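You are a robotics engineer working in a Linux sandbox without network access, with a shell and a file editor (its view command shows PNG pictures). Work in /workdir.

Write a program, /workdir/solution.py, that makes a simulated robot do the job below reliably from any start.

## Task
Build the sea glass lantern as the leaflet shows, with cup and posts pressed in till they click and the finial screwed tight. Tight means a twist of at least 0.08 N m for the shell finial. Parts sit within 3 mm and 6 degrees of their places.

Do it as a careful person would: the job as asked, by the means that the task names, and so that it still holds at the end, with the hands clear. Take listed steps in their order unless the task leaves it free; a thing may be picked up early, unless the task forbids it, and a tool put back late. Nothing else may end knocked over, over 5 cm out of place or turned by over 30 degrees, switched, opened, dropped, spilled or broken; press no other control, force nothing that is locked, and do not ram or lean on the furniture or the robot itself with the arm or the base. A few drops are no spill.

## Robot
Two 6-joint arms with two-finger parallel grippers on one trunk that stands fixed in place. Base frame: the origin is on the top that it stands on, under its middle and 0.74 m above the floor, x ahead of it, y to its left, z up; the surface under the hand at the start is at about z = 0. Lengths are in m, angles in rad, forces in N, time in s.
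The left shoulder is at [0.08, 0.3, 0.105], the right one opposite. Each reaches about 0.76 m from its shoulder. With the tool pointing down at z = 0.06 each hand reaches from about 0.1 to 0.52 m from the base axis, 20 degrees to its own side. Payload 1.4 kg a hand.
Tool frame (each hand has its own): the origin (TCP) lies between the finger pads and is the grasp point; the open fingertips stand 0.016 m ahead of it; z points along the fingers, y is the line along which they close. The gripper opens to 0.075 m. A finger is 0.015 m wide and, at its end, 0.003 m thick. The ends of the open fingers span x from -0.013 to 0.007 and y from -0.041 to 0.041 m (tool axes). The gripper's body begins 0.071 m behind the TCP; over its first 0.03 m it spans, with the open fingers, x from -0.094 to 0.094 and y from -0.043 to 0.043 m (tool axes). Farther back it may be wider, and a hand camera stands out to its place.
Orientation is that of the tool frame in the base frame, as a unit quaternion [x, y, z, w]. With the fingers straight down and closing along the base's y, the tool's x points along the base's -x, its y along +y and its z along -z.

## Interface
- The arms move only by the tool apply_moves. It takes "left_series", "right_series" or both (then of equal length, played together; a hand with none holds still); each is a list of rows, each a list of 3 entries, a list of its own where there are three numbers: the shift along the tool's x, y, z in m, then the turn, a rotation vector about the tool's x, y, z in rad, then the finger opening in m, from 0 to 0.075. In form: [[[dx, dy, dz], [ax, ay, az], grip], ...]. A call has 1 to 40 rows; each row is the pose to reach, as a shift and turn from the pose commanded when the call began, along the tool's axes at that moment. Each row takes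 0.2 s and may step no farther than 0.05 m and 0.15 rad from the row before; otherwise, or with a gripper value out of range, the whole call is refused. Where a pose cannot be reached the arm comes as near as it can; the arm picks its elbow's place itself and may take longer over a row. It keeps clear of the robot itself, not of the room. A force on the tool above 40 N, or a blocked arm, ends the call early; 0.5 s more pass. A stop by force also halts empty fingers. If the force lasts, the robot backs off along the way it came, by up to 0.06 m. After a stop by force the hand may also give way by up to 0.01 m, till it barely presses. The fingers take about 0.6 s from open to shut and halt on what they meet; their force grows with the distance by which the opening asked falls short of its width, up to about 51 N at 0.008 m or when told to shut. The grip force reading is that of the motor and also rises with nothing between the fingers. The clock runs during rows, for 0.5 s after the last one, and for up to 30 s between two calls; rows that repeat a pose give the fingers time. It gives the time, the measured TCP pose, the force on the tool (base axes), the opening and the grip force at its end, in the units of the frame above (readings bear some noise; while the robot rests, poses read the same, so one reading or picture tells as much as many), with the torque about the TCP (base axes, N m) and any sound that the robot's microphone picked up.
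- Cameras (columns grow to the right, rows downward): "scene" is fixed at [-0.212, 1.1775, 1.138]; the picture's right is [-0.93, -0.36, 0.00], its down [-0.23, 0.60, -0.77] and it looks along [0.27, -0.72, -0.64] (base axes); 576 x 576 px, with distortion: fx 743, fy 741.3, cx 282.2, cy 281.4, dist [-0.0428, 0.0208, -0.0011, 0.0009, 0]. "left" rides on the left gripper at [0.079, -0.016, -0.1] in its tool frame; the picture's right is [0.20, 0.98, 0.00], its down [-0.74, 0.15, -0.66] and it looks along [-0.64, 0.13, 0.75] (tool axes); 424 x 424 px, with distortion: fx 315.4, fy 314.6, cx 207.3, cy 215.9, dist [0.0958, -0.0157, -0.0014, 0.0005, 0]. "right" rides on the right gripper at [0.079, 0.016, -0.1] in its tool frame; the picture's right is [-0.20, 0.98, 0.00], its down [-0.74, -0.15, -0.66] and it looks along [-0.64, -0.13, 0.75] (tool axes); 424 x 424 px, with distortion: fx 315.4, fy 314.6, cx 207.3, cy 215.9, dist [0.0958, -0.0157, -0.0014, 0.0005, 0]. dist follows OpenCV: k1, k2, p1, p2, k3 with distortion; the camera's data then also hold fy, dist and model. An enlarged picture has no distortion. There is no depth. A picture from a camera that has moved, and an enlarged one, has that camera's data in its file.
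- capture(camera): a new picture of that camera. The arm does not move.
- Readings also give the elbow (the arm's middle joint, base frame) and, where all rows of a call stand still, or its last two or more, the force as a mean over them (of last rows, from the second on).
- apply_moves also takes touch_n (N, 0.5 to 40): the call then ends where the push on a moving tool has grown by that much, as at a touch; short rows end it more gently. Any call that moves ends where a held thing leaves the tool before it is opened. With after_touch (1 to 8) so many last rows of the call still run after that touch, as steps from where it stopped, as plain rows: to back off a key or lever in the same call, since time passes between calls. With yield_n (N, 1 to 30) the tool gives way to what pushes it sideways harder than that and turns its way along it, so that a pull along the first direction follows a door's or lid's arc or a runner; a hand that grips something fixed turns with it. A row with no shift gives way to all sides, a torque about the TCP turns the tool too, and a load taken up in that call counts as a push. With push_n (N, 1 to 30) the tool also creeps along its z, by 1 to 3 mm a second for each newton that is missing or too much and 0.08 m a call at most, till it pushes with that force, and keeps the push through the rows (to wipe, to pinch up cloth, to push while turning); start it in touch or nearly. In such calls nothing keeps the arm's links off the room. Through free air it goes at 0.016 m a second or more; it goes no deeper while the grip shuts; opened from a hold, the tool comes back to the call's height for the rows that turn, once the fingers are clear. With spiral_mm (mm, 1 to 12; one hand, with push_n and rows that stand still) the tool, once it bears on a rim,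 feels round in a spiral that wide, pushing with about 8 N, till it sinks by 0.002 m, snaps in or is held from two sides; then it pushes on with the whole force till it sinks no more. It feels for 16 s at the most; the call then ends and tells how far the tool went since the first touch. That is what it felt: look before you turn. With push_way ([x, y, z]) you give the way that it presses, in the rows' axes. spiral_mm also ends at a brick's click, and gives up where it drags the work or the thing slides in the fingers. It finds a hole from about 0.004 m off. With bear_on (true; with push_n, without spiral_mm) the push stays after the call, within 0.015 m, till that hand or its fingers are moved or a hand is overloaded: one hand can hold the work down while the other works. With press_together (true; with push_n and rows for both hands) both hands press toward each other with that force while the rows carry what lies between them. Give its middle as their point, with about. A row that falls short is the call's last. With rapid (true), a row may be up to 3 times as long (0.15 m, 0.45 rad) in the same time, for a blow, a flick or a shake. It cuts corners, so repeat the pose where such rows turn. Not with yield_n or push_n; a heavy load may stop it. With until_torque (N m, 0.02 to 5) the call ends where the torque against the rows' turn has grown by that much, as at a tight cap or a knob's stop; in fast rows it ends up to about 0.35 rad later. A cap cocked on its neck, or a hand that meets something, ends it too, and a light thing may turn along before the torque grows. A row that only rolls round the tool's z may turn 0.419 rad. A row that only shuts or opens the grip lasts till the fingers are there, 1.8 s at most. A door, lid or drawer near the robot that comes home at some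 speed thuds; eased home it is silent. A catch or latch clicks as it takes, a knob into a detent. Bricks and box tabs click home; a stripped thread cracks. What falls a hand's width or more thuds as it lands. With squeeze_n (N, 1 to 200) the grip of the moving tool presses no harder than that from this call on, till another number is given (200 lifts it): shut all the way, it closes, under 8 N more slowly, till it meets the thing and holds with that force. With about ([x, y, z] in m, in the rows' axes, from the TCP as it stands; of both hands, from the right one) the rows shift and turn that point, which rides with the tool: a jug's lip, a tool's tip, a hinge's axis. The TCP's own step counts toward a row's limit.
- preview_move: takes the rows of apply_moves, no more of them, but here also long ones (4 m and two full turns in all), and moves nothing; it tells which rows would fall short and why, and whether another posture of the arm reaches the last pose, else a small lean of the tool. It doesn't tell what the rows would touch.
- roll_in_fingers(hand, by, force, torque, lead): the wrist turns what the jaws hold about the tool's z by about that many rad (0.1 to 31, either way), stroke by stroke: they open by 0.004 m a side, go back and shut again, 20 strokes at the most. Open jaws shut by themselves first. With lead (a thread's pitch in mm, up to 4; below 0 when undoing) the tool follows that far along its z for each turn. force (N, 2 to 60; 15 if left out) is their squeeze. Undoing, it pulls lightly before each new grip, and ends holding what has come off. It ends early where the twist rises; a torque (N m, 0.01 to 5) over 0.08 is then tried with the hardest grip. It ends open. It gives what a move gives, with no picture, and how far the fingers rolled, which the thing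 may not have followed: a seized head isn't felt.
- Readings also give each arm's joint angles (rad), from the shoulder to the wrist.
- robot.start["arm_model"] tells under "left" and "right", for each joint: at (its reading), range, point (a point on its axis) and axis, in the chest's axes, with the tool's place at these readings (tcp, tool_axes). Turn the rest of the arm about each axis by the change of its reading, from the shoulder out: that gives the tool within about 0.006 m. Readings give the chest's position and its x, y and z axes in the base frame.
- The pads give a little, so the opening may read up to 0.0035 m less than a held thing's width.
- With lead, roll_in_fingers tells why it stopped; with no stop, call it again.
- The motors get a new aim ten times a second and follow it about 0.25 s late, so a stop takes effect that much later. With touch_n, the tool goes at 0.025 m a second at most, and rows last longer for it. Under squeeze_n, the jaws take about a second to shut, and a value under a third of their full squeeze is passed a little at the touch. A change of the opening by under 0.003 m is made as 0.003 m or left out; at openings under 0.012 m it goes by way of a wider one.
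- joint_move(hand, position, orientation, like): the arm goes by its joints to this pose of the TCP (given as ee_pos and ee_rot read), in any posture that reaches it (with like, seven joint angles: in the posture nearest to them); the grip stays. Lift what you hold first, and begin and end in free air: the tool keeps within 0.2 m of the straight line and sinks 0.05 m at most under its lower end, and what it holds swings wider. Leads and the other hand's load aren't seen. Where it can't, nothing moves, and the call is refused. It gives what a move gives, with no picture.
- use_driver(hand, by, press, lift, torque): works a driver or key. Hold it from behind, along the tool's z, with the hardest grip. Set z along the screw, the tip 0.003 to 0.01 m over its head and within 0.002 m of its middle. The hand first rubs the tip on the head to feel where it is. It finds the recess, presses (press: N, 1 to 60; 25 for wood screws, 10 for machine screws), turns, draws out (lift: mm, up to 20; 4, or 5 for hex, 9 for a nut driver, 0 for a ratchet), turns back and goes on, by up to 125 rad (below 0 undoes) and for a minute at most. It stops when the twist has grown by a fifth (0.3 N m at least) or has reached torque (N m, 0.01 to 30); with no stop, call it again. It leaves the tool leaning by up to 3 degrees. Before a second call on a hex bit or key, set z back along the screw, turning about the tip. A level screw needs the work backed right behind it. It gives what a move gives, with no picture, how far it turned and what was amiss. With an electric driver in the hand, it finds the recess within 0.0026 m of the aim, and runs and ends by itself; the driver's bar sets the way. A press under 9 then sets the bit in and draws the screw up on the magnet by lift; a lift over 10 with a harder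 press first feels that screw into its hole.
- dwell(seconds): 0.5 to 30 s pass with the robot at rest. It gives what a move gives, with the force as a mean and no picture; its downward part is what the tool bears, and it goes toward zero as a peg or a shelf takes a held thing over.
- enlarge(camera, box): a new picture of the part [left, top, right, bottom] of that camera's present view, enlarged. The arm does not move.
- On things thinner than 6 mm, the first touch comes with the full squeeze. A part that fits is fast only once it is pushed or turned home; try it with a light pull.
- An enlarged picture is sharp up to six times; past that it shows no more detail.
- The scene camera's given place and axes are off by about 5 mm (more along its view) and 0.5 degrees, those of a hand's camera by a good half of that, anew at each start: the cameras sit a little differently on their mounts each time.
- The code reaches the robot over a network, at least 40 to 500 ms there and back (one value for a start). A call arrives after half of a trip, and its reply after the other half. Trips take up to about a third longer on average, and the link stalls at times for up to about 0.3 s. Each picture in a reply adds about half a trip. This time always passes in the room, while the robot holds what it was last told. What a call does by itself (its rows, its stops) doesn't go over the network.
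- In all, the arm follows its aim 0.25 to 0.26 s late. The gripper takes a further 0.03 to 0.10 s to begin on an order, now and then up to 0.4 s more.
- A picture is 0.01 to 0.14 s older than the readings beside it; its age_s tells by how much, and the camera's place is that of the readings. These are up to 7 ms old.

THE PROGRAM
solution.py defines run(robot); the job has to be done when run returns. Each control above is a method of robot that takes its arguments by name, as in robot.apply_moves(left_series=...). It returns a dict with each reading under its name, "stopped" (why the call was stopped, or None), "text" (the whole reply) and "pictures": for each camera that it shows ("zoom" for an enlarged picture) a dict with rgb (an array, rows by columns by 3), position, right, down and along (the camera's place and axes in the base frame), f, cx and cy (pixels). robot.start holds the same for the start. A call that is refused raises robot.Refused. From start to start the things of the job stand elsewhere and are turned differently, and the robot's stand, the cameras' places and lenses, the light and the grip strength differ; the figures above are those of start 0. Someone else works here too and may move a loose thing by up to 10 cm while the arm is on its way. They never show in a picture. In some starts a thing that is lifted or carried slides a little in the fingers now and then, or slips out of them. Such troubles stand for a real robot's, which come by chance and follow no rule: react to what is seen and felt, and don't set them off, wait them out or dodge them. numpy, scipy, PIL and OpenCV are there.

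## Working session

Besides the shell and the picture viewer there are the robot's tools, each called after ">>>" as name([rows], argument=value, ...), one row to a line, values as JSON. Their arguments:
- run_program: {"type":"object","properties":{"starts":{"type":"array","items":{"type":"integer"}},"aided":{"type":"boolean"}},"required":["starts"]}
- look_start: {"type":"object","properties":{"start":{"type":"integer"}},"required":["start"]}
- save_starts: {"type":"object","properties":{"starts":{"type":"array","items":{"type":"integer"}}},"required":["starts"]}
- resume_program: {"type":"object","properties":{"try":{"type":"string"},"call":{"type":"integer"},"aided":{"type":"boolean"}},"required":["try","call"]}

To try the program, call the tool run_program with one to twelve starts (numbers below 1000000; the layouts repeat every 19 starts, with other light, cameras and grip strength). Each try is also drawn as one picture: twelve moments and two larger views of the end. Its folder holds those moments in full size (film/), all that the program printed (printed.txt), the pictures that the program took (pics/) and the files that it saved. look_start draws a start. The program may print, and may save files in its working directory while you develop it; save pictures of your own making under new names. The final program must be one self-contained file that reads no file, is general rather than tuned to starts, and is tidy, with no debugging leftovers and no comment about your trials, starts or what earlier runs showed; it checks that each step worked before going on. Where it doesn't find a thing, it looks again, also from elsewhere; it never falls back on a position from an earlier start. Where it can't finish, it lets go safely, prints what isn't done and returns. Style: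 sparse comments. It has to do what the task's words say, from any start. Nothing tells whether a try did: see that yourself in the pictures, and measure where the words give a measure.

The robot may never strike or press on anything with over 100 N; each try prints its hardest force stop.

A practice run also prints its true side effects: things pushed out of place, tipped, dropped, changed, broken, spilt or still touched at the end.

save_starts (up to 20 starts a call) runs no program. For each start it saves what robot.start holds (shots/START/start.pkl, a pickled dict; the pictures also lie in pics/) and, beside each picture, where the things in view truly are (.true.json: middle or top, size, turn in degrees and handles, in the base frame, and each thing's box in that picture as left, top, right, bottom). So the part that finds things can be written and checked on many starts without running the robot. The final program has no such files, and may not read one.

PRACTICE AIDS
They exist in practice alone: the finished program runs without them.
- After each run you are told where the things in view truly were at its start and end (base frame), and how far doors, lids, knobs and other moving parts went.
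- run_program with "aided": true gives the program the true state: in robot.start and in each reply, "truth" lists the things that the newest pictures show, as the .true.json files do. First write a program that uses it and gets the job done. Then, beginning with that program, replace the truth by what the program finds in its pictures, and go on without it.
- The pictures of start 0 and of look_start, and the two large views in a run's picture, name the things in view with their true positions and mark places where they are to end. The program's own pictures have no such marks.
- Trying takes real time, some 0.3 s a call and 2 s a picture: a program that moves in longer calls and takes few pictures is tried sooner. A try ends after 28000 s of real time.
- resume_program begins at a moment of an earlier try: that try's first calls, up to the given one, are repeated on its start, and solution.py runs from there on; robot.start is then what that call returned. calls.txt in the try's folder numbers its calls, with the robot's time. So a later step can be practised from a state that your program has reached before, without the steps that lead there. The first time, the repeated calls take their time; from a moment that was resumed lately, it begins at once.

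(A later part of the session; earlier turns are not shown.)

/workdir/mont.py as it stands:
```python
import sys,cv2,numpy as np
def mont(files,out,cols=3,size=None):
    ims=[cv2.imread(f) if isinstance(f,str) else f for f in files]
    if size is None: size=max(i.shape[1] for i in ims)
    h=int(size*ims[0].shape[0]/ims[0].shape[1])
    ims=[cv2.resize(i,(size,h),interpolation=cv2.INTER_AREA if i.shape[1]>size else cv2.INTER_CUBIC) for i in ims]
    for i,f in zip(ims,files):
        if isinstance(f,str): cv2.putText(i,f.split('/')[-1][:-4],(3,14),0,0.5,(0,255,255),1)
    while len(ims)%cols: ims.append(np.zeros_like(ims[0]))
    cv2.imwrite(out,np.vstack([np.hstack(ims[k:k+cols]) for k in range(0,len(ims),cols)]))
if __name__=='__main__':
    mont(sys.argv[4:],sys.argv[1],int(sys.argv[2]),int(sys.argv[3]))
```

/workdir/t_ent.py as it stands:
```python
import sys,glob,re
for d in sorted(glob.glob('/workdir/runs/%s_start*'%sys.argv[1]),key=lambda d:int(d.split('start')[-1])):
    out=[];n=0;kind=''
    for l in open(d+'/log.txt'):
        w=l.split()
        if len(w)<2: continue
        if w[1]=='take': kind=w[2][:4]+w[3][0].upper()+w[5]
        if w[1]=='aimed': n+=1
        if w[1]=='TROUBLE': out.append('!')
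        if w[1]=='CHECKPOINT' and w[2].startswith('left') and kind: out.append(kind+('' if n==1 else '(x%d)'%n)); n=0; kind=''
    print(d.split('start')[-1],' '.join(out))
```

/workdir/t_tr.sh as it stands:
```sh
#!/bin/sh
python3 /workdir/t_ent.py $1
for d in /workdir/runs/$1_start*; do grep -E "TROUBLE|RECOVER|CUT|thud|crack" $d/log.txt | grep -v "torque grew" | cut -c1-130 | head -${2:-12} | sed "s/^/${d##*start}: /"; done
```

>>> run_program(starts=[104,109,110,111,112,113])

```text
start 104: the program ran to its end; ended at 1228 s after 630 calls; force stops 0; side effects: none; picture: runs/039_start104/film.png
truly, at the start (base frame, m): lantern base middle [0.284, -0.199, 0.017], turned 84.0 degrees; sea glass pane middle [0.36, -0.345, 0.057], turned 0.0 degrees; sea glass pane middle [0.36, -0.425, 0.057], turned 0.0 degrees; sea glass pane middle [0.36, -0.385, 0.057], turned 0.0 degrees; sea glass pane middle [0.361, -0.465, 0.057], turned 0.0 degrees; votive candle middle [0.386, -0.028, 0.025], turned 43.0 degrees; top frame middle [0.228, 0.206, 0.006], turned 30.0 degrees; lantern roof middle [0.206, -0.368, 0.03], turned 113.0 degrees; corner post middle [0.424, 0.238, 0.07], turned -106.0 degrees; corner post middle [0.41, 0.19, 0.07], turned -106.0 degrees; corner post middle [0.396, 0.142, 0.07], turned -106.0 degrees; corner post middle [0.382, 0.094, 0.07], turned -106.0 degrees; candle cup middle [0.27, -0.016, 0.012], turned 174.0 degrees; shell finial middle [0.603, -0.475, 0.014], turned -172.0 degrees; post block middle [0.403, 0.166, 0.014], turned -106.0 degrees; pane block middle [0.36, -0.405, 0.013], turned -90.0 degrees
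truly, at the end (base frame, m): lantern base middle [0.283, -0.154, 0.017], turned 87.0 degrees; sea glass pane middle [0.28, -0.202, 0.075], turned -2.0 degrees; sea glass pane middle [0.235, -0.152, 0.075], turned 87.0 degrees; sea glass pane middle [0.285, -0.106, 0.075], turned -2.0 degrees; sea glass pane middle [0.33, -0.155, 0.075], turned 87.0 degrees; top frame middle [0.283, -0.154, 0.132], turned -3.0 degrees; lantern roof middle [0.283, -0.154, 0.16], turned 176.0 degrees; corner post middle [0.233, -0.2, 0.074], turned 178.0 degrees; corner post middle [0.328, -0.204, 0.074], turned 178.0 degrees; corner post middle [0.237, -0.104, 0.074], turned 178.0 degrees; shell finial middle [0.283, -0.154, 0.202], turned -122.0 degrees; pane block middle [0.36, -0.405, 0.013], turned -90.0 degrees; post block middle [0.402, 0.166, 0.014], turned -106.0 degrees

start 109: the program ran to its end; ended at 1135 s after 607 calls; force stops 0; side effects: none; picture: runs/039_start109/film.png
truly, at the start (base frame, m): lantern base middle [0.347, -0.046, 0.017], turned 172.0 degrees; sea glass pane middle [0.414, -0.268, 0.057], turned 4.0 degrees; sea glass pane middle [0.42, -0.348, 0.057], turned 4.0 degrees; sea glass pane middle [0.417, -0.308, 0.057], turned 4.0 degrees; sea glass pane middle [0.423, -0.388, 0.057], turned 4.0 degrees; votive candle middle [0.158, -0.087, 0.025], turned 90.0 degrees; top frame middle [0.258, 0.209, 0.006], turned 37.0 degrees; lantern roof middle [0.268, -0.262, 0.03], turned 148.0 degrees; corner post middle [0.452, 0.269, 0.07], turned -101.0 degrees; corner post middle [0.443, 0.22, 0.07], turned -101.0 degrees; corner post middle [0.433, 0.171, 0.07], turned -101.0 degrees; corner post middle [0.424, 0.122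, 0.07], turned -101.0 degrees; candle cup middle [0.203, 0.355, 0.012], turned -117.0 degrees; shell finial middle [0.549, -0.371, 0.014], turned -45.0 degrees; pane block middle [0.418, -0.328, 0.013], turned -86.0 degrees; post block middle [0.438, 0.195, 0.014], turned -101.0 degrees
truly, at the end (base frame, m): lantern base middle [0.347, -0.046, 0.017], turned 172.0 degrees; sea glass pane middle [0.34, -0.093, 0.075], turned -8.0 degrees; sea glass pane middle [0.395, -0.052, 0.075], turned 82.0 degrees; sea glass pane middle [0.299, -0.04, 0.075], turned 82.0 degrees; top frame middle [0.347, -0.046, 0.132], turned 82.0 degrees; lantern roof middle [0.347, -0.045, 0.16], turned -99.0 degrees; corner post middle [0.388, -0.099, 0.074], turned -98.0 degrees; corner post middle [0.293, -0.087, 0.074], turned 172.0 degrees; corner post middle [0.401, -0.004, 0.074], turned -98.0 degrees; corner post middle [0.306, 0.008, 0.074], turned -97.0 degrees; shell finial middle [0.347, -0.045, 0.202], turned -158.0 degrees; pane block middle [0.418, -0.328, 0.013], turned -86.0 degrees; post block middle [0.438, 0.195, 0.014], turned -101.0 degrees; wick bar middle [0.48, 0.58, 0.007], turned -90.0 degrees

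start 110: the program ran to its end; ended at 1398 s after 704 calls; force stops 0; side effects: none; picture: runs/039_start110/film.png
truly, at the start (base frame, m): lantern base middle [0.323, -0.076, 0.017], turned 84.0 degrees; sea glass pane middle [0.449, -0.291, 0.057], turned -4.0 degrees; sea glass pane middle [0.444, -0.371, 0.057], turned -4.0 degrees; sea glass pane middle [0.447, -0.331, 0.057], turned -4.0 degrees; sea glass pane middle [0.442, -0.411, 0.057], turned -4.0 degrees; votive candle middle [0.32, 0.169, 0.025], turned -72.0 degrees; top frame middle [0.204, 0.224, 0.006], turned 99.0 degrees; lantern roof middle [0.203, -0.238, 0.03], turned 163.0 degrees; corner post middle [0.411, 0.28, 0.07], turned -91.0 degrees; corner post middle [0.41, 0.23, 0.07], turned -91.0 degrees; corner post middle [0.409, 0.18, 0.07], turned -91.0 degrees; corner post middle [0.409, 0.13, 0.07], turned -91.0 degrees; candle cup middle [0.529, 0.202, 0.012], turned 173.0 degrees; pane block middle [0.445, -0.351, 0.013], turned -94.0 degrees; post block middle [0.41, 0.205, 0.014], turned -91.0 degrees; thumb nut middle [0.545, 0.51, 0.008], turned 90.0 degrees
truly, at the end (base frame, m): lantern base middle [0.323, -0.076, 0.017], turned 84.0 degrees; sea glass pane middle [0.318, -0.123, 0.075], turned -6.0 degrees; sea glass pane middle [0.275, -0.071, 0.075], turned 84.0 degrees; sea glass pane middle [0.327, -0.028, 0.075], turned -6.0 degrees; sea glass pane middle [0.371, -0.08, 0.075], turned 84.0 degrees; top frame middle [0.323, -0.076, 0.132], turned -6.0 degrees; lantern roof middle [0.323, -0.076, 0.16], turned -98.0 degrees; corner post middle [0.366, -0.128, 0.074], turned 174.0 degrees; corner post middle [0.375, -0.033, 0.074],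 turned -96.0 degrees; corner post middle [0.27, -0.119, 0.074], turned 175.0 degrees; corner post middle [0.28, -0.023, 0.074], turned 175.0 degrees; shell finial middle [0.323, -0.076, 0.202], turned 71.0 degrees; post block middle [0.409, 0.205, 0.014], turned -91.0 degrees; pane block middle [0.445, -0.351, 0.013], turned -94.0 degrees; thumb nut middle [0.545, 0.51, 0.008], turned 90.0 degrees; wick bar middle [0.48, 0.58, 0.007], turned -90.0 degrees

start 111: the program ran to its end; ended at 1122 s after 536 calls; force stops 0; side effects: none; picture: runs/039_start111/film.png
truly, at the start (base frame, m): lantern base middle [0.257, 0.028, 0.017], turned -75.0 degrees; sea glass pane middle [0.417, -0.204, 0.057], turned 5.0 degrees; sea glass pane middle [0.425, -0.284, 0.057], turned 5.0 degrees; sea glass pane middle [0.421, -0.244, 0.057], turned 5.0 degrees; sea glass pane middle [0.428, -0.324, 0.057], turned 5.0 degrees; votive candle middle [0.055, 0.102, 0.025], turned -48.0 degrees; top frame middle [0.213, 0.377, 0.006], turned -3.0 degrees; lantern roof middle [0.237, -0.212, 0.03], turned 68.0 degrees; corner post middle [0.429, 0.369, 0.07], turned -74.0 degrees; corner post middle [0.443, 0.321, 0.07], turned -74.0 degrees; corner post middle [0.456, 0.272, 0.07], turned -74.0 degrees; corner post middle [0.47, 0.224, 0.07], turned -74.0 degrees; candle cup middle [0.417, 0.076, 0.012], turned -69.0 degrees; pane block middle [0.423, -0.264, 0.013], turned -85.0 degrees; post block middle [0.449, 0.297, 0.014], turned -74.0 degrees; lantern leaflet middle [0.619, 0.01, 0.133], turned -90.0 degrees
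truly, at the end (base frame, m): lantern base middle [0.257, 0.028, 0.017], turned -75.0 degrees; sea glass pane middle [0.244, 0.074, 0.075], turned 15.0 degrees; sea glass pane middle [0.21, 0.016, 0.075], turned 105.0 degrees; sea glass pane middle [0.269, -0.019, 0.075], turned 15.0 degrees; sea glass pane middle [0.303, 0.04, 0.075], turned 105.0 degrees; votive candle middle [0.257, 0.028, 0.062], turned -1.0 degrees; top frame middle [0.257, 0.028, 0.132], turned -166.0 degrees; lantern roof middle [0.257, 0.028, 0.16], turned 13.0 degrees; corner post middle [0.223, -0.031, 0.074], turned -165.0 degrees; corner post middle [0.198, 0.062, 0.074], turned -165.0 degrees; corner post middle [0.316, -0.006, 0.074], turned -165.0 degrees; shell finial middle [0.257, 0.028, 0.202], turned -56.0 degrees; pane block middle [0.423, -0.264, 0.013], turned -85.0 degrees; post block middle [0.449, 0.297, 0.014], turned -74.0 degrees

start 112: the program ran to its end; ended at 1267 s after 562 calls; force stops 0; side effects: none; picture: runs/039_start112/film.png
truly, at the start (base frame, m): lantern base middle [0.336, -0.113, 0.017], turned 9.0 degrees; sea glass pane middle [0.426, -0.268, 0.057], turned 8.0 degrees; sea glass pane middle [0.437, -0.348, 0.057], turned 8.0 degrees; sea glass pane middle [0.431, -0.308, 0.057], turned 8.0 degrees; sea glass pane middle [0.443, -0.387, 0.057], turned 8.0 degrees; votive candle middle [0.241, 0.043, 0.025], turned 156.0 degrees; top frame middle [0.258, 0.275, 0.006], turned 54.0 degrees; lantern roof middle [0.298, -0.363, 0.03], turned 178.0 degrees; corner post middle [0.404, 0.181, 0.07], turned -92.0 degrees; corner post middle [0.402, 0.131, 0.07], turned -92.0 degrees; corner post middle [0.4, 0.081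, 0.07], turned -92.0 degrees; corner post middle [0.397, 0.031, 0.07], turned -92.0 degrees; candle cup middle [0.155, -0.119, 0.012], turned -84.0 degrees; shell finial middle [0.158, -0.385, 0.014], turned -86.0 degrees; post block middle [0.401, 0.106, 0.014], turned -92.0 degrees; thumb nut middle [0.545, 0.51, 0.008], turned 90.0 degrees
truly, at the end (base frame, m): lantern base middle [0.304, -0.088, 0.017], turned -4.0 degrees; sea glass pane middle [0.3, -0.136, 0.075], turned -4.0 degrees; sea glass pane middle [0.351, -0.091, 0.075], turned 86.0 degrees; sea glass pane middle [0.307, -0.04, 0.075], turned -4.0 degrees; sea glass pane middle [0.256, -0.085, 0.075], turned 86.0 degrees; votive candle middle [0.304, -0.088, 0.062], turned 139.0 degrees; top frame middle [0.304, -0.088, 0.132], turned -95.0 degrees; lantern roof middle [0.304, -0.088, 0.16], turned 174.0 degrees; corner post middle [0.348, -0.139, 0.074], turned 176.0 degrees; corner post middle [0.253, -0.133, 0.074], turned 176.0 degrees; corner post middle [0.259, -0.037, 0.074], turned 176.0 degrees; shell finial middle [0.304, -0.088, 0.202], turned -96.0 degrees; pane block middle [0.434, -0.328, 0.013], turned -82.0 degrees; post block middle [0.4, 0.106, 0.014], turned -92.0 degrees; wick bar middle [0.48, 0.58, 0.007], turned -90.0 degrees

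start 113: the program ran to its end; ended at 894 s after 604 calls; force stops 0; side effects: none; picture: runs/039_start113/film.png
truly, at the start (base frame, m): lantern base middle [0.367, 0.038, 0.017], turned -98.0 degrees; sea glass pane middle [0.42, -0.155, 0.057], turned 7.0 degrees; sea glass pane middle [0.43, -0.235, 0.057], turned 7.0 degrees; sea glass pane middle [0.425, -0.195, 0.057], turned 7.0 degrees; sea glass pane middle [0.435, -0.274, 0.057], turned 7.0 degrees; votive candle middle [0.188, 0.031, 0.025], turned -30.0 degrees; top frame middle [0.237, 0.377, 0.006], turned -75.0 degrees; lantern roof middle [0.162, -0.098, 0.03], turned 40.0 degrees; corner post middle [0.417, 0.334, 0.07], turned -101.0 degrees; corner post middle [0.408, 0.285, 0.07], turned -101.0 degrees; corner post middle [0.399, 0.236, 0.07], turned -101.0 degrees; corner post middle [0.389, 0.187, 0.07], turned -101.0 degrees; pane block middle [0.428, -0.215, 0.013], turned -83.0 degrees; post block middle [0.403, 0.26, 0.014], turned -101.0 degrees; lantern leaflet middle [0.608, 0.082, 0.133], turned -90.0 degrees; thumb nut middle [0.545, 0.61, 0.008], turned 90.0 degrees
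truly, at the end (base frame, m): lantern base middle [0.343, 0.067, 0.017], turned -107.0 degrees; sea glass pane middle [0.296, 0.081, 0.125], turned 73.0 degrees; sea glass pane middle [0.357, 0.113, 0.075], turned -17.0 degrees; sea glass pane middle [0.435, -0.274, 0.057], turned 7.0 degrees; votive candle middle [0.295, 0.07, 0.051], turned -32.0 degrees; top frame middle [0.237, 0.377, 0.006], turned -75.0 degrees; lantern roof middle [0.162, -0.098, 0.03], turned 40.0 degrees; corner post middle [0.283, 0.035, 0.074], turned 163.0 degrees; corner post middle [0.311, 0.127, 0.074], turned 163.0 degrees; corner post middle [0.403, 0.099, 0.074], turned -107.0 degrees; corner post middle [0.375, 0.007, 0.074], turned 163.0 degrees; candle cup middle [0.343, 0.067, 0.038], turned 61.0 degrees; post block middle [0.403, 0.26, 0.014], turned -101.0 degrees; pane block middle [0.428, -0.215, 0.013], turned -83.0 degrees; lantern leaflet middle [0.608, 0.082, 0.133], turned -90.0 degrees
Stopped, as not found: pane. Not done: pane, pane, frame, roof, finial, tightening the finial.
```

```bash
cd /workdir && sh t_tr.sh 039 | cut -c1-260 | head -120
```

```text
104 cupR0 candR10 postL20 postL30 postR45 ! postR15(x4) paneR26 paneR31 paneR41 paneR46 framR20 roofR35 finiR15
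109 ! cupL10 candR10 postL15 postL20 postL20 postL55 paneR31 paneR41 paneR31 paneR36 framL25 roofR35 finiR18
110 cupL10 candL15 postL15 postL20 postL25 ! postL55(x10) ! paneR31 paneR41 paneR31 paneR41 framL25 roofR35 ! finiR21
111 cupL5 candR10 postL15 postL15 postL15 postL20 paneR31 paneR41 paneR31 paneR41 framL20 roofR35 finiR25
112 cupR0 candR5 postL20 postL25 postL25 postL55 paneR31 paneR41 paneR36 paneR41 framL25 roofR30 finiR25
113 cupL0 ! postL15 postL10(x2) postL15 postL20 paneR31 paneR46 ! !
104:  452    call 179 left CUT stopped in row 3 (left hand): the arm was blocked; the commanded pose is now the measured one stops so f
104:  456 TROUBLE the post did not click
109:  115 TROUBLE the cup was not where it should be
109:  115 RECOVER cup None [0.2  0.36 0.  ]
110:  538 TROUBLE the post would not go into its place
110:  625 TROUBLE the pane was not where it should be
110:  625 RECOVER pane right [ 0.45 -0.29  0.03]
110: 1107    call 384 right CUT stopped in row 5 (right hand): the held thing left the tool; the commanded pose is now the measured one
110: 1107 TROUBLE the finial was not where it should be
110: 1107 RECOVER finial right [ 0.32 -0.42  0.06]
113:  212    call 69 left CUT stopped in row 7 (left hand): the held thing left the tool; the commanded pose is now the measured one st
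113:  212 TROUBLE the candle was not where it should be
113:  212 RECOVER candle left [0.32 0.04 0.07]
113:  611 TROUBLE the pane was not where it should be
113:  611 RECOVER pane base [0.27 0.04 0.03]
113:  875 TROUBLE not found: pane
```

View /workdir/runs/039_start113/film.png

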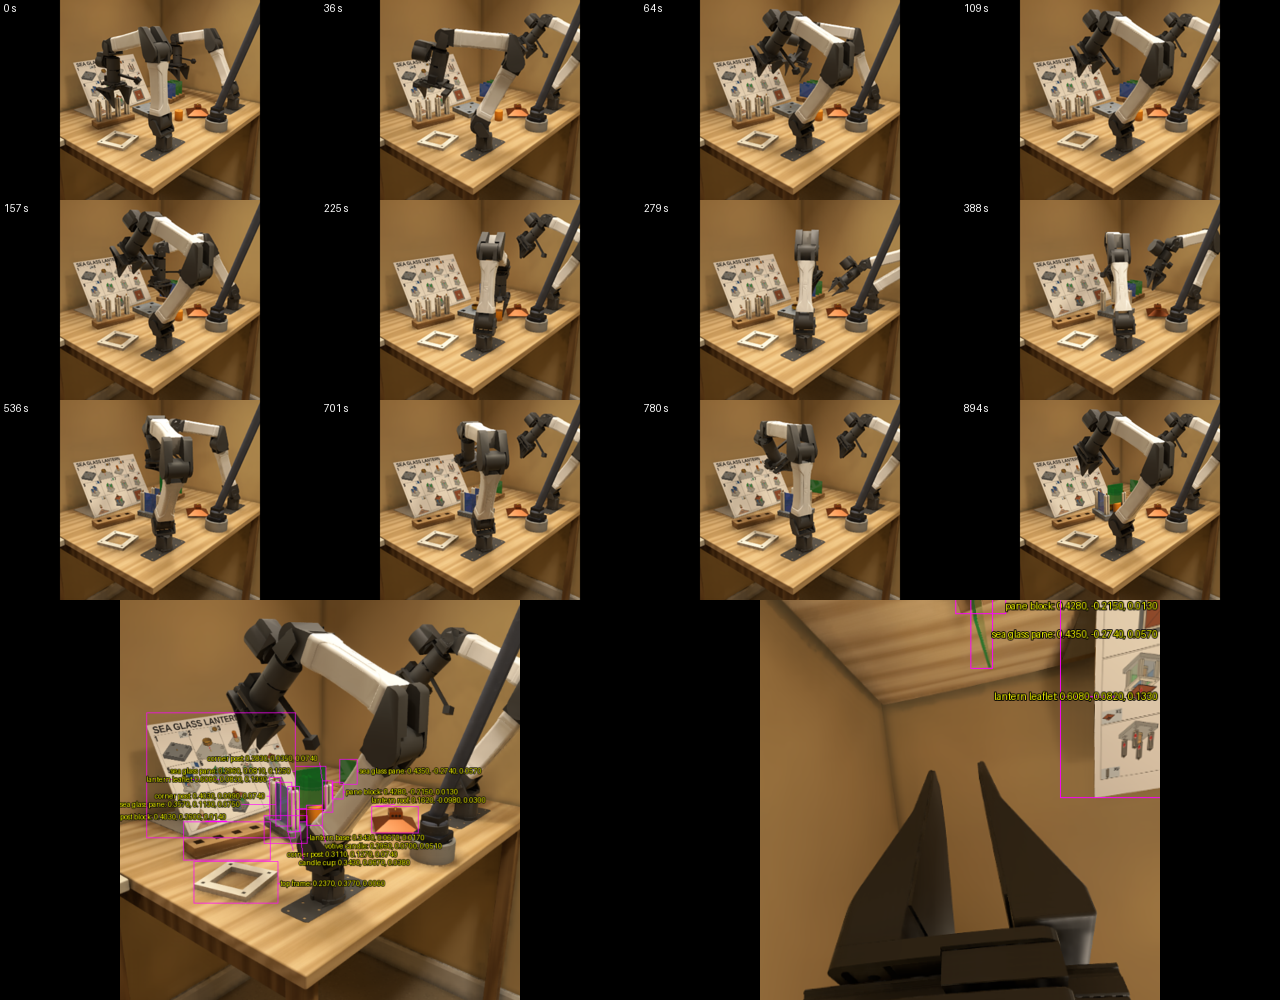

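```bash
cd /workdir && awk '$1>=190 && $1<=262' runs/039_start113/log.txt | cut -c1-260 | head -100
```

```text
 191    down to 2.5 [-0.06 -0.43  1.63  0.74  1.    0.64] [2.2, -2.4, 0.9]
 192    down to 0.0 [ 0.11 -0.53  1.44  0.54 -1.84  0.67] [3.0, -3.7, 2.5]
 195    press 10 [1.6, -3.0, 15.0] False
 196    call 60 left  None heard: snap
 196    press 17 [-0.1, -2.1, 18.1] True
 198    seated [-0.07 -0.07 -0.45 -4.68  1.42 -4.32] [-2.2, 1.1, 3.1]
 201    see 87 left base 0.98 n453 s1 OK
 201    see 87 left cup 0.97 n313 s0 OK
 202    see 88 scene base 1.00 n123 s2 OK
 202    verify [ 0.08 -0.21  0.01 -1.32 -0.41 -5.67]
 202 CHECKPOINT left12 call 152
 202 take candle left tilt 5 [-1.11  0.24  1.92  0.91 -0.01  0.03] 
 204    see 89 left candle 0.99 n162 s2 OK
 205    see 90 left candle 0.99 n209 s1 OK
 208    miss [ 0.22 -0.36  0.31  1.3   3.51  2.39] gap 38.9 15.0
 210    hover [-0.75  0.47  1.34  1.26 -0.    0.09] tilt 5 [0.23]
 212    call 69 left CUT stopped in row 7 (left hand): the held thing left the tool; the commanded pose is now the measured one stopped in row 7 (left hand): the held thing left the tool; the commanded pose is now the measured one
 212 TROUBLE the candle was not where it should be
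 212 CHECKPOINT trouble160 call 160
 212 RECOVER candle left [0.32 0.04 0.07]
 217    anchored [  2.43 -15.2   13.79  -6.24  -8.57   6.79]
 217    see 91 left base 0.96 n359 s1 OK
 220    anchored [  1.84  11.34 -12.56  -3.69  12.08  16.93]
 221    see 92 right base 0.80 n344 s3 OK
 221    inspect candle [(True, True), (True, False)]
 221 take post left tilt 15 [ 0.1   0.28  1.58  1.04 -0.07 -0.28] 
 224    see 93 left post block 0.96 n764 s3 OK
 225    see 94 left post block 0.95 n820 s1 OK
 227    miss [ 0.1  -0.19 -0.16  3.66 -1.36  2.71] gap 19.3 49.7
 230    hover [-0.94  0.36  1.33  1.23 -0.14 -0.49] tilt 15 [0.27]
 241    see 95 left base 0.72 n177 s8 OK
 241    see 95 left post 0.88 n259 s0 OK
 241    sight left [True, True] [ 1.62 -1.85 33.43  0.96 -5.6  -2.32] +-0.84
 245    see 96 left base 0.56 n99 s1 NO
 245    again base 0.52 n98 s1 False
 245    see 96 left post 0.60 n270 s7 NO
 248    again post 0.64 n284 s1 False
 248    sight left [False, False] [ 0.44  0.28 16.99 -1.11  0.46  1.95] +-1.45
 256    see 97 left base 0.73 n180 s2 OK
 256    see 97 left post 0.81 n324 s0 OK
 256    sight left [True, True] [-0.06  0.93 17.21 -2.14  2.51  0.48] +-0.53
 256    see 98 right base 0.85 n226 s6 OK
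 256    see 98 right post 1.00 n217 s21 OK
 256    sight right [True, True] [  0.4   -0.31  17.76 -14.65   0.1    2.99] +-0.15
 259    aimed [-0.   -0.27 15.11  5.03  0.1  -0.35]
 261    down to 12.0 [-0.66  0.1  10.44  0.74  4.46 -3.43] [2.4, -3.9, 0.9]
 262    down to 8.0 [0.39 0.54 8.11 0.6  2.48 5.19] [1.6, -3.3, 1.8]
```

```bash
cd /workdir && cat src/k_job.py src/h_zfind.py
```

```text
# ---------------------------------------------------------------- the job

TRIES = 6


class Builder(Screwer):
    """Follows the leaflet, and gets back on course when a step goes wrong."""

    def __init__(self, robot):
        super().__init__(robot)
        self.base_placed, self.tight = False, False

    def unplaced(self):
        """The parts that are not yet on the base, in the leaflet's order."""
        world = self.world
        parts = [*world.all('cup'), *world.all('candle'), *world.all('post'), *self.panes, *world.all('frame'), *world.all('roof'), *world.all('finial')]
        return [part for part in parts if not part.seated]

    def let_go(self, body):
        """Lower a held body onto a free part of the table till it rests, and open the fingers."""
        world, hand = self.world, body.parent
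        T, middle, room = world.pose(hand), apply(world.pose(body), body.shape.middle), Room(world, hand)
        lowest, height = min(self.corners([body])[:, 2].min(), apply(T, (0, 0, 0.02))[2]), room.floor + 0.025
        tools = np.array([flat_pose(*spot[:2], 0, yaw) @ flat_pose(*-middle[:2], height - lowest) @ T
                          for spot in self.free_spots(body) for yaw in (0, 0.5, -0.5, 1, -1)]).reshape(-1, 4, 4)
        q, reach = world.arm(hand).reach(tools)
        for posture in q[reach > 0.05]:
            if body.kind != 'base' and room.clearance(posture)[0] > 0.01:
                with contextlib.suppress(NoWay):
                    self.go(hand, posture)
                    self.touch_down(hand, height + 0.02)
                    break
        world.lose(body)
        self.withdraw(hand, HANDLING[body.kind].opening)

    def inspect(self, body, host):
        """See from two places whether a body is on its host as believed."""
        world, verdicts, eyes = self.world, [], []
        points = self.corners([body])
        middle = points.mean(0)

        def cost(q, places):
            return 3 * np.linalg.norm(places - middle, axis=1) + sum(2 * (unit(places - middle) @ unit(eye - middle)) for eye in eyes)

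        for hand in sorted(HANDS, key=lambda hand: np.linalg.norm(FOOT[hand] - middle)) * 2:
            if len(verdicts) < 2 and self.watch(hand, points, cost, (0.22, 0.4), (30, 80), but=[body]):
                eyes.append(world.pose(world.cameras[hand])[:3, 3])
                picture = self.rig.picture(hand, points, 0.05)
                if self.see(picture, [member for member in world.family(host) if member is not body]) is False:
                    verdicts.append((False, False))
                else:
                    verdicts.append((True, observe(world, picture, [body], 0.7, 40)))
                sketch(world, picture, text=str(verdicts[-1]))  # DEBUG
        note('   inspect', body, verdicts)  # DEBUG
        if verdicts and not any(host_seen for host_seen, _ in verdicts):
            world.lose(host)
            return True
        return any(seen for _, seen in verdicts)

    def berths(self, body):
        """Free seats and rack slots that a part could have dropped into, each with what bears it."""
        world = self.world
        places = [(self.base, place) for place in seats_on_base(body.kind)] if body.kind in SEATS and body in self.unplaced()[:1] else []
        places += [(world.all(rack)[0], place) for rack, (kind, slots) in RACKS.items() if kind == body.kind for place in slots]
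        return [(host, place) for host, place in places if host.anchor is not None and
                all(np.linalg.norm(world.local(part)[:3, 3] - place[:3, 3]) > 0.01 for part in world.children(host) if part is not body)]

    def recover(self, body):
        """See what has become of a thing that was not where it should be."""
        world, holder = self.world, body.parent
        note('RECOVER', body, holder, world.pose(body)[:3, 3])  # DEBUG
        if holder in HANDS and self.rig.holds(holder, body):
            (self.regrip if body.kind == 'pane' else self.let_go)(body)
        elif holder in HANDS:
            world.lose(body)
            self.withdraw(holder, HANDLING[body.kind].opening)
            for host, place in self.berths(body):
                if body.anchor is None and np.linalg.norm((world.pose(host) @ place)[:2, 3] - body.lost_at[:2]) < 0.02:
                    world.put(body, place, 2 * seat_play(body), host)
                    if not self.inspect(body, host):
                        world.forget(body)
                    elif host is self.base:
                        body.seated = body.kind not in CLICKING and self.sits(body)
        elif holder is None:
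            world.lose(body)
        else:
            world.doubt(body, 2 * seat_play(body))
            if not self.inspect(body, holder):
                world.lose(body)
            elif body.seated and body.kind != 'finial':
                body.seated = self.sits(body)

    def persist(self, step):
        """Try a step till it works, finding again what goes astray."""
        world, lost = self.world, None
        for tries_left in range(TRIES, -1, -1):
            try:
                if lost:
                    self.recover(lost)
                if self.wanted():
                    self.base_placed &= self.base.anchor is not None
                    self.explore(lambda: not self.wanted() + world.unchecked())
                return step()
            except (Failed, self.rig.robot.Refused) as trouble:
                note('TROUBLE', trouble)  # DEBUG
                checkpoint(self, 'trouble%d' % self.rig.robot.calls)  # DEBUG
                lost = getattr(trouble, 'body', None)
                if not tries_left or isinstance(trouble, NotFound):
                    raise

    def next_step(self):
        world, part = self.world, (self.unplaced() or [None])[0]
        if not self.base_placed and not any(post.seated for post in world.all('post')):
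            if part.parent in HANDS:
                self.relay(part, world.pose(self.known(SEATS[part.kind][0])[0]) @ self.free_seats(part))
            self.place_base()
            self.base_placed = True
        if part is None:
            self.screw(world.all('finial')[0])
            self.tight = True
        elif part.kind == 'finial':
            self.start_thread(part)
        else:
            self.seat(part)

    def build(self):
        self.survey()
        checkpoint(self, 'survey')  # DEBUG
        while not self.tight:
            self.persist(self.next_step)
            checkpoint(self, 'left%d' % len(self.unplaced()))  # DEBUG

    def finish(self):
        """Leave the hands empty and clear of the work."""
        for hand in HANDS:
                for body in self.world.children(hand):
                    self.let_go(body)
                self.park(hand)


def run(robot):
    robot = Counted(robot)  # DEBUG
    builder = Builder(robot)
    try:
        builder.build()
    except Exception as trouble:
        note(__import__('traceback').format_exc())  # DEBUG
        left = [str(part) for part in builder.unplaced()] + ['tightening the finial']
        print(f'Stopped, as {trouble}. Not done: {", ".join(left)}.')
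    builder.finish()
    if builder.base.anchor is not None:  # DEBUG
        builder.rig.picture('scene', builder.corners(builder.world.family(builder.base)), 0.03)  # DEBUG
    checkpoint(builder, 'end')  # DEBUG
    save_calls()  # DEBUG


# ---------------------------------------------------------------- finding things

LANDMARKS = ('base', 'roof', 'frame', 'pane block', 'post block')
VIEWS = 45
LEANING = spread(0.003, 0.004, 9, 3)
SPOTS = np.array(list(itertools.product(np.arange(0.02, 0.66, 0.04), np.arange(-0.54, 0.45, 0.04), [0.02])))


class Finder(Worker):
    """Searches the table with all cameras."""

    def shown(self, camera, family):
        return self.in_view(camera, np.vstack([apply(self.world.pose(body), body.shape.skin) for body in family]), family).mean()

    def recognise(self, camera, body, spot, wood):
        """Take a close picture of a spot, and keep the body there if its edges and colours show."""
        world, patch = self.world, PATCHES[body.kind]
        state = world.x.copy(), world.P.copy()
        picture = self.rig.picture(camera, spot[None], body.shape.radius + patch.reach)
        match(world, picture, body, spot)
        family = world.family(body)
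        world.last = ('', 0, 0, 0)  # DEBUG
        on_table = spot[2] < patch.height + 0.001
        seen = on_table and observe(world, picture, family, 0.8, 70, each=0.55)
        if not seen and body.grasps and body.kind != 'base':
            world.doubt(body, LEANING, flat_pose(*apply(world.pose(body), body.shape.middle)))
            seen = observe(world, picture, family, 0.8, 70)
        shown = len(tints_of(world, picture, family)) / sum(len(member.shape.skin) for member in family)
        tint = tints_of(world, picture, family if body.kind in RACKS else [body])
        share = likeness(tint - wood, patch.colours).mean() if len(tint) else 0
        good = seen and shown > (0.5 if body.kind == 'leaflet' else 0.35) and (share > 0.25 or (body.lost_at is not None and body.kind in RACKS))
        note('   candidate', picture.number, camera, body.kind.replace(' ', '_'), '%.3f %.3f' % tuple(apply(world.pose(body), body.shape.middle)[:2]), '%.2f n %d s %.0f' % world.last[1:], 'colour %.2f shown %.2f' % (share, shown), good)  # DEBUG
        sketch(world, picture, family, '%s %s' % (body.kind, good))  # DEBUG
        if not good:
            world.x, world.P = state
            world.forget(body)
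        body.checked = bool(good) and body.kind == 'leaflet'
        return good

    def check(self, picture, body):
        """Fit a thing on the table to a picture, or to a closer one. Forget it if it is not there."""
        world, camera, family = self.world, picture.camera, self.world.family(body)
        seen = observe(world, picture, family, 0.8, 110, each=0.55) if body.kind in LANDMARKS else None
        if seen is not None:  # DEBUG
            note('   see', picture.number, picture.camera, '%s %.2f n%d s%.0f' % world.last, 'OK' if seen else 'NO')  # DEBUG
        clear = self.shown(camera, family) > 0.72 and not any(body in self.bearers(part) for part in world.missing())
        if clear and (seen is False or (seen is None and camera != 'scene' and not body.checked)):
            picture = self.rig.picture(camera, self.corners(family), 0.03)
            seen = observe(world, picture, family, 0.72, 40, each=0.5)
            note('   closer', picture.number, picture.camera, '%s %.2f n%d s%.0f' % world.last, 'OK' if seen else 'NO')  # DEBUG
            sketch(world, picture, family, str(seen))  # DEBUG
            if seen is False and (body.kind not in RACKS or world.children(body)):
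                note('   forget', body)  # DEBUG
                world.lose(body)
        if seen:
            body.checked |= clear and camera != 'scene'
            if body.kind == 'candle' and body.checked and tilt_of(world.pose(body)) > 1:
                body.checked = right_way_round(world, picture, body)
            for pane in world.children(body):
                pane.blueness += (tints_of(world, picture, [pane])[:, 1] - WOOD[1] - 0.15).sum()

    def bearers(self, part):
        """The things that a part which has been dropped may have landed on."""
        if not part.grasps or part.lost_at is None or part.kind == 'base':
            return []
        return [thing for kind in ('base', *RACKS) for thing in self.known(kind)
                if np.linalg.norm((self.world.pose(thing)[:3, 3] - part.lost_at)[:2]) < 0.18]

    def ledge(self, bearer):
        """The middle of its top; that of the base is the top of the posts, once they all stand."""
        return self.world.pose(bearer)[:3, 3] + UP * (self.world.height(bearer) if len(self.world.children(bearer)) > 5 else BASE_TOP)

    def search(self, camera):
        """Take a picture, check the known things in it and look for all that is missing."""
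        world, picture = self.world, self.rig.picture(camera)
        for body in world.things():
            if body.parent is None:
                self.check(picture, body)
        edge = table_edge(world, picture)
        note('   edge', picture.number, camera, edge)  # DEBUG
        world.wall = edge or world.wall
        scan = Scan(world, picture) if world.missing() else None
        for body in world.missing():
            spots = list(scan.patches(body.kind, 2))
            if body.lost_at is not None and self.in_view(camera, body.lost_at[None] + 0.01 * UP)[0]:
                spots.append(body.lost_at + PATCHES[body.kind].height * UP)
            spots += [spot for bearer in self.bearers(body) for spot in scan.patches(body.kind, 1, self.ledge(bearer))]
            if any(self.recognise(camera, body, spot, scan.wood) for spot in spots):
                scan.blank_known()
        sketch(world, picture)  # DEBUG

    def calibrate(self, hand, views):
        """Look at the large things from widely different postures, which shows the arm's errors."""
        world, visited = self.world, [self.world.joints(hand)]
        for k in range(views):
            near = sorted((body for body in world.things() if body.kind in LANDMARKS),
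                          key=lambda body: (body.kind != 'base', body.kind in RACKS, np.linalg.norm(world.pose(body)[:3, 3] - FOOT[hand])))
            if not near:
                break
            body = near[k % 3 == 2 and len(near) > 1]

            def sameness(q, eyes):
                return 2 * np.linalg.norm(eyes - world.pose(body)[:3, 3], axis=1) - np.linalg.norm(q[:, None] - visited, axis=2).min(1)

            if self.watch(hand, self.corners([body]), sameness, (0.22, 0.42), (30, 85), but=[body]):
                visited.append(world.joints(hand))
                before = world.pose(hand)  # DEBUG
                self.search(hand)
                note('calibrate', hand, difference(world.pose(hand), before) * 1000)  # DEBUG
        self.park(hand)

    def explore(self, done):
        """Look at doubtful things, and over the table from where things were lost, till done says so."""
        world = self.world
        lost = [body.lost_at for body in world.missing() if body.lost_at is not None]
        distances = np.linalg.norm(SPOTS - (lost[0] if lost else (0.3, -0.1, 0)), axis=1)
        worth = 1 / (1 + (distances / (0.1 if lost else 0.4)) ** 2)
        close = np.linalg.norm(SPOTS[:, None] - SPOTS, axis=2) < 0.1
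        self.search('scene')
        for count in range(VIEWS):
            if done():
                return
            if world.unchecked() and (count % 3 < 2 or not world.missing()):
                family = world.family(self.random.choice(world.unchecked()))
                points = self.corners(family)
            else:
                spots = close[np.argmax(close @ (worth * self.vacant(SPOTS, 0.02)))]
                family, points = (), SPOTS[spots]
                worth[spots] *= 0.4
            middle = points.mean(0)
            nearer = HANDS[int(middle[1] < self.random.normal(0, 0.1))]
            for hand in sorted((nearer, other(nearer)), key=lambda hand: len(world.children(hand))):
                self.park(other(hand))
                if self.watch(hand, points, lambda q, eyes: 0.5 - 0.5 * unit(eyes - middle)[:, 2], (0.3, 0.5), (35, 90), but=family):
                    note('explore', hand, middle, [str(body) for body in world.missing()], [str(body) for body in world.unchecked()])  # DEBUG
                    self.search(hand)
                    worth[self.in_view(hand, SPOTS)] *= 0.6
                    break
        for body in world.unchecked():
            body.checked = True
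        if self.wanted():
            raise NotFound('not found: ' + ', '.join(map(str, self.wanted())))

    def wanted(self):
        return [body for body in self.world.missing() if body.kind != 'leaflet']

    def survey(self):
        world, rig = self.world, self.rig
        for hand in HANDS:
            rig.slide(hand, shifted(world.pose(hand), (-0.04, 0, 0.035)))
            rig.follow(hand, [home(hand)])
        self.explore(lambda: any(body.kind in LANDMARKS for body in world.things()))
        for hand in HANDS:
            self.calibrate(hand, 6)
        self.explore(lambda: not world.missing() + world.unchecked())
```

```bash
cd /workdir && cat sv.py && python3 sv.py 039_start113 3 420 91 92 95 96 97 98
```

```text
import sys,glob
from mont import mont
run=glob.glob('runs/'+sys.argv[1])[0]
idx=[]
for a in sys.argv[4:]:
    if '-' in a: x,y=a.split('-'); idx+=range(int(x),int(y)+1)
    else: idx.append(int(a))
import cv2,os
mont([cv2.imread(f'{run}/s{i:03d}.jpg') for i in idx if os.path.exists(f'{run}/s{i:03d}.jpg')],'pics/v.png',int(sys.argv[2]),int(sys.argv[3]))
```

```bash
cd /workdir && cat src/d_see.py
```

```text
# ---------------------------------------------------------------- pictures

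BINS = 8
EDGE_CONTRAST = 0.3


def camera_pose(data):
    u, _, v = np.linalg.svd(np.array([data['right'], data['down'], data['along']], float).T)
    return pose(data['position'], u @ v)


def edge_worth(gradient):
    return gradient ** 2 / (gradient ** 2 + EDGE_CONTRAST ** 2)


class Picture:
    """A picture without distortion."""

    def __init__(self, camera, data):
        self.camera, self.f, self.centre = camera, data['f'], np.array([data['cx'], data['cy']])
        self.rgb = np.asarray(data['rgb'])
        self.size = np.array(self.rgb.shape[1::-1])
        if 'dist' in data:
            K = np.array([[self.f, 0, data['cx']], [0, data['fy'], data['cy']], [0, 0, 1]])
            even = np.array([K[0], [0, self.f, data['cy']], K[2]])
            maps = cv2.initUndistortRectifyMap(K, np.asarray(data['dist'], float), None, even, tuple(self.size), cv2.CV_32FC1)
            self.rgb = cv2.remap(self.rgb, *maps, cv2.INTER_CUBIC, borderMode=cv2.BORDER_REPLICATE)
        self.tone = cv2.GaussianBlur(np.sqrt(self.rgb.astype(np.float32) + 4), (0, 0), 0.7)
        self.maps = {}

    def pixels(self, eye, points):
        seen = apply(inverse(eye), points)
        return seen[..., :2] / np.maximum(seen[..., 2:], 1e-3) * self.f + self.centre

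    def rays(self, eye, pixels):
        pixels = np.atleast_2d(pixels)
        return np.c_[(pixels - self.centre) / self.f, np.ones(len(pixels))] @ eye[:3, :3].T

    def shows(self, pixels, border=4):
        return ((pixels > border) & (pixels < self.size - 1 - border)).all(-1)

    def edges_across(self, pixels, normals, reach, count=4):
        """Offsets and worth of the strongest edges on the lines through the pixels."""
        steps = np.arange(-reach - 1, reach + 2)[:, None]
        profile = 0
        for side in (-1.5, 0, 1.5):
            at = (pixels[:, None] + steps * normals[:, None] + side * (normals[:, ::-1] * (1, -1))[:, None]).astype(np.float32)
            profile = profile + cv2.remap(self.tone, at, None, cv2.INTER_LINEAR, borderMode=cv2.BORDER_REPLICATE) / 3
        gradient = np.linalg.norm(profile[:, 2:] - profile[:, :-2], axis=2) / 2
        a, b, c = gradient[:, :-2], gradient[:, 1:-1], gradient[:, 2:]
        peaks = np.where((b > a) & (b >= c), b, 0)
        offsets = np.arange(1 - reach, reach) + np.clip(0.5 * (a - c) / np.minimum(a - 2 * b + c, -1e-6), -0.5, 0.5)
        best = np.argsort(-peaks, 1)[:, :count]
        return np.take_along_axis(offsets, best, 1), edge_worth(np.take_along_axis(peaks, best, 1))

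    def edge_maps(self, cell):
        """For each direction, how clearly an edge runs near each cell of the shrunken picture."""
        if cell not in self.maps:
            tone = cv2.resize(self.tone, None, fx=1 / cell, fy=1 / cell, interpolation=cv2.INTER_AREA)
            gx, gy = cv2.Sobel(tone, -1, 1, 0, scale=1 / 8), cv2.Sobel(tone, -1, 0, 1, scale=1 / 8)
            xx, xy, yy = (gx * gx).sum(2), (gx * gy).sum(2), (gy * gy).sum(2)
            maps = []
            for a in np.arange(BINS) * math.pi / BINS:
                across = xx * math.cos(a) ** 2 + xy * math.sin(2 * a) + yy * math.sin(a) ** 2
                worth = across / (across + EDGE_CONTRAST ** 2) * (across > 0.8 * (xx + yy))
                maps.append(cv2.GaussianBlur(worth.astype(np.float32), (0, 0), 1.0))
            self.maps[cell] = np.minimum(np.array(maps) * 1.3, 1)
        return self.maps[cell]

    def shift_scores(self, outlines, cell, window):
        """For each outline (pixels, normals), how well it lies on edges at every shift within the window."""
        n = int(window / cell) + 1
        maps = np.pad((self.edge_maps(cell) * 255).astype(np.uint8), ((0, 0), (2 * n + 1,) * 2, (2 * n + 1,) * 2), constant_values=25)
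        patches = np.lib.stride_tricks.sliding_window_view(maps, (2 * n + 1, 2 * n + 1), (1, 2))
        scores = []
        for pixels, normals in outlines:
            at = np.clip(np.round((pixels + 0.5) / cell - 0.5).astype(int) + n + 1, 0, np.array(patches.shape[2:0:-1]) - 1)
            direction = np.round(np.arctan2(normals[:, 1], normals[:, 0]) / math.pi * BINS).astype(int) % BINS
            scores.append(patches[direction, at[:, 1], at[:, 0]].sum(0, dtype=np.float32) / (255 * max(len(at), 20)))
        return np.array(scores), np.stack(np.meshgrid(*[np.arange(-n, n + 1) * cell] * 2), -1)


def outline(picture, eye, shape, T, gap, border=4):
    """Points on the edges of a shape that face the camera, in its own frame, with their pixels and normals."""
    local_eye = apply(inverse(T), eye[:3, 3])
    edges = shape.edges_from(local_eye)
    edges = edges[(apply(inverse(eye) @ T, edges)[..., 2] > 0.02).all(1)]
    ends = picture.pixels(eye, apply(T, edges))
    lengths = np.linalg.norm(ends[:, 1] - ends[:, 0], axis=1)
    points, edge = along_edges(edges, lengths, gap)
    pixels = picture.pixels(eye, apply(T, points))
    keep = picture.shows(pixels, border) & ((np.arange(len(edge)) * 0.618034) % 1 < lengths[edge] / gap)
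    keep[keep] = ~shape.hides(points[keep], local_eye)
    return points[keep], pixels[keep], (unit(ends[:, 1] - ends[:, 0])[:, ::-1] * (-1, 1))[edge[keep]]


class Sight:
    """The edges of some bodies, as a picture should show them."""

    def __init__(self, world, picture, bodies, gap, border=4, covers=True):
        self.world, self.picture, self.bodies = world, picture, bodies
        eye = world.pose(world.cameras[picture.camera])
        poses = [world.pose(body) for body in bodies]
        parts = [outline(picture, eye, body.shape, T, gap, border) for body, T in zip(bodies, poses)]
        owner = np.concatenate([np.full(len(part[0]), k) for k, part in enumerate(parts)])
        points, pixels, normals = (np.vstack(column) for column in zip(*parts))
        placed = np.vstack([apply(T, part[0]) for T, part in zip(poses, parts)])
        seen = ~world.hidden(placed, picture.camera, eye[:3, 3], bodies) if covers else np.ones(len(placed), bool)
        for k, (body, T) in enumerate(zip(bodies, poses)):
            rest = seen & (owner != k)
            seen[rest] = ~body.shape.hides(apply(inverse(T), placed[rest]), apply(inverse(T), eye[:3, 3]))
        self.owner, self.points, self.pixels, self.normals = owner[seen], points[seen], pixels[seen], normals[seen]
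        self.scale = picture.f / np.linalg.norm(placed[seen] - eye[:3, 3], axis=1)

    def __len__(self):
        return len(self.points)

    def project(self):
        """Where the points lie for the present state, and how they move with each of its terms."""
        eye, eye_motion = self.world.motion(self.world.cameras[self.picture.camera])
        pixels, slopes = np.zeros((len(self), 2)), np.zeros((len(self), 2, len(self.world.x)))
        for k in np.unique(self.owner):
            T, motion = self.world.motion(self.bodies[k])
            mine = self.owner == k
            points = apply(T, self.points[mine])
            seen = apply(inverse(eye), points)
            flat = seen[:, :2] / seen[:, 2:]
            pull = (eye[:3, :2].T - flat[..., None] * eye[:3, 2]) * self.picture.f / seen[:, 2, None, None]
            pixels[mine] = flat * self.picture.f + self.picture.centre
            slopes[mine] = np.concatenate([pull, np.cross(points[:, None], pull)], 2) @ (motion - eye_motion)
        return pixels, slopes


def align(world, picture, bodies):
    """Search as widely as the state is in doubt, and move it to where the bodies' edges meet the picture's."""
    P = world.P
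    for _ in range(3):
        sight = Sight(world, picture, bodies, 8, -10)
        if len(sight) < 12:
            return
        some = np.unique(np.linspace(0, len(sight) - 1, 220).astype(int))
        pixels, slopes = (a[some] for a in sight.project())
        used = np.flatnonzero(slopes.any((0, 1)))
        values, vectors = np.linalg.eigh(P[np.ix_(used, used)])
        moves = slopes[..., used] @ (vectors * np.sqrt(np.maximum(values, 0)))
        mean = moves.mean(0)
        shift_doubt = mean @ mean.T + np.eye(2) * 4
        window = min(3.2 * math.sqrt(shift_doubt.diagonal().max()) + 2, 160)
        bends = (moves - mean).reshape(2 * len(some), -1)
        modes = (bends @ np.linalg.eigh(bends.T @ bends)[1][:, :-5:-1]).T.reshape(-1, len(some), 2)
        sizes = np.linalg.norm(modes, axis=(1, 2)) / math.sqrt(len(some))
        for cell in (1, 1.5, 2, 3, 4):
            halves = np.round(sizes / cell).astype(int)
            if np.prod(2 * halves + 1) * (window / cell) ** 2 < 45000:
                break
        halves = np.minimum(halves, (4, 2, 1, 0)[:len(halves)])
        grid = np.array(list(itertools.product(*[np.arange(-h, h + 1) * 2.4 / (h + 0.5) for h in halves])))
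        guesses = pixels + np.tensordot(grid, modes, 1)
        scores, shifts = picture.shift_scores([(guess, sight.normals[some]) for guess in guesses], cell, window)
        scores -= 0.004 * ((grid ** 2).sum(1)[:, None, None] + (shifts @ np.linalg.inv(shift_doubt) * shifts).sum(2))
        k, row, column = np.unravel_index(scores.argmax(), scores.shape)
        weights = np.full(2 * len(some), 2.0 / len(some) / cell ** 2)
        x0 = world.x
        for _ in range(2):
            world.x, narrowed = world.corrected(x0, P, slopes.reshape(len(weights), -1), (guesses[k] + shifts[row, column] - pixels).ravel(), weights)
            pixels, slopes = (a[some] for a in sight.project())
        P = narrowed
        if cell < 2:
            return


def fit(world, picture, bodies, x0):
    """Lay the bodies' edges on the picture's. Gives the new covariance, and each body's share of edges met and count."""
    for reach, blur in ((7, 2.5), (4, 1.3), (3, 0.8)):
        sight = Sight(world, picture, bodies, 5)
        if len(sight) < 12:
            return world.P, np.zeros(len(bodies)), np.zeros(len(bodies))
        offsets, worth = picture.edges_across(sight.pixels, sight.normals, reach)
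        for _ in range(3):
            pixels, slopes = sight.project()
            misses = offsets - ((pixels - sight.pixels) * sight.normals).sum(1)[:, None]
            odds = worth * np.exp(-misses ** 2 / (2 * (blur ** 2 + (0.0001 * sight.scale[:, None]) ** 2)))
            odds /= odds.sum(1, keepdims=True) + 0.1
            met = odds.sum(1)
            totals = np.bincount(sight.owner, met, len(bodies))
            weights = met * np.minimum(1, 20 / (totals + 1e-9))[sight.owner] / (0.6 ** 2 + (0.00012 * sight.scale) ** 2)
            world.x, P = world.corrected(x0, world.P, np.einsum('nij,ni->nj', slopes, sight.normals),
                                         (odds * misses).sum(1) / (met + 1e-9), weights)
    counts = np.bincount(sight.owner, minlength=len(bodies))
    return P, np.bincount(sight.owner, met > 0.5, len(bodies)) / np.maximum(counts, 1), counts


def observe(world, picture, bodies, least=0.7, fewest=25, each=0.0):
    """Update the world from a picture. True if the bodies were seen, False if they should have been, else None."""
    x0 = world.x
    if len(Sight(world, picture, bodies, 5)) < fewest:
        return None
    align(world, picture, bodies)
    P, shares, counts = fit(world, picture, bodies, x0)
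    doubt = np.sqrt(world.P.diagonal()) + 1e-9
    surprise = (world.x - x0) / doubt @ np.linalg.solve(world.P / np.outer(doubt, doubt) + 1e-9 * np.eye(len(x0)), (world.x - x0) / doubt)
    world.last = (bodies[0].kind, shares @ counts / max(counts.sum(), 1), counts.sum(), surprise)  # DEBUG
    if counts.sum() >= 0.8 * fewest and shares @ counts > least * counts.sum() and (shares[counts > 25] >= each).all() and surprise < 60:
        world.P = P
        return True
    world.x = x0
    return False


def evidence(world, picture, body):
    """The count of a body's edge points that lie on edges in the picture, less that of the others."""
    sight = Sight(world, picture, [body], 3)
    offsets, worth = picture.edges_across(sight.pixels, sight.normals, 4)
    return 2 * ((worth > 0.3) & (np.abs(offsets) < 2)).any(1).sum() - len(sight)
```

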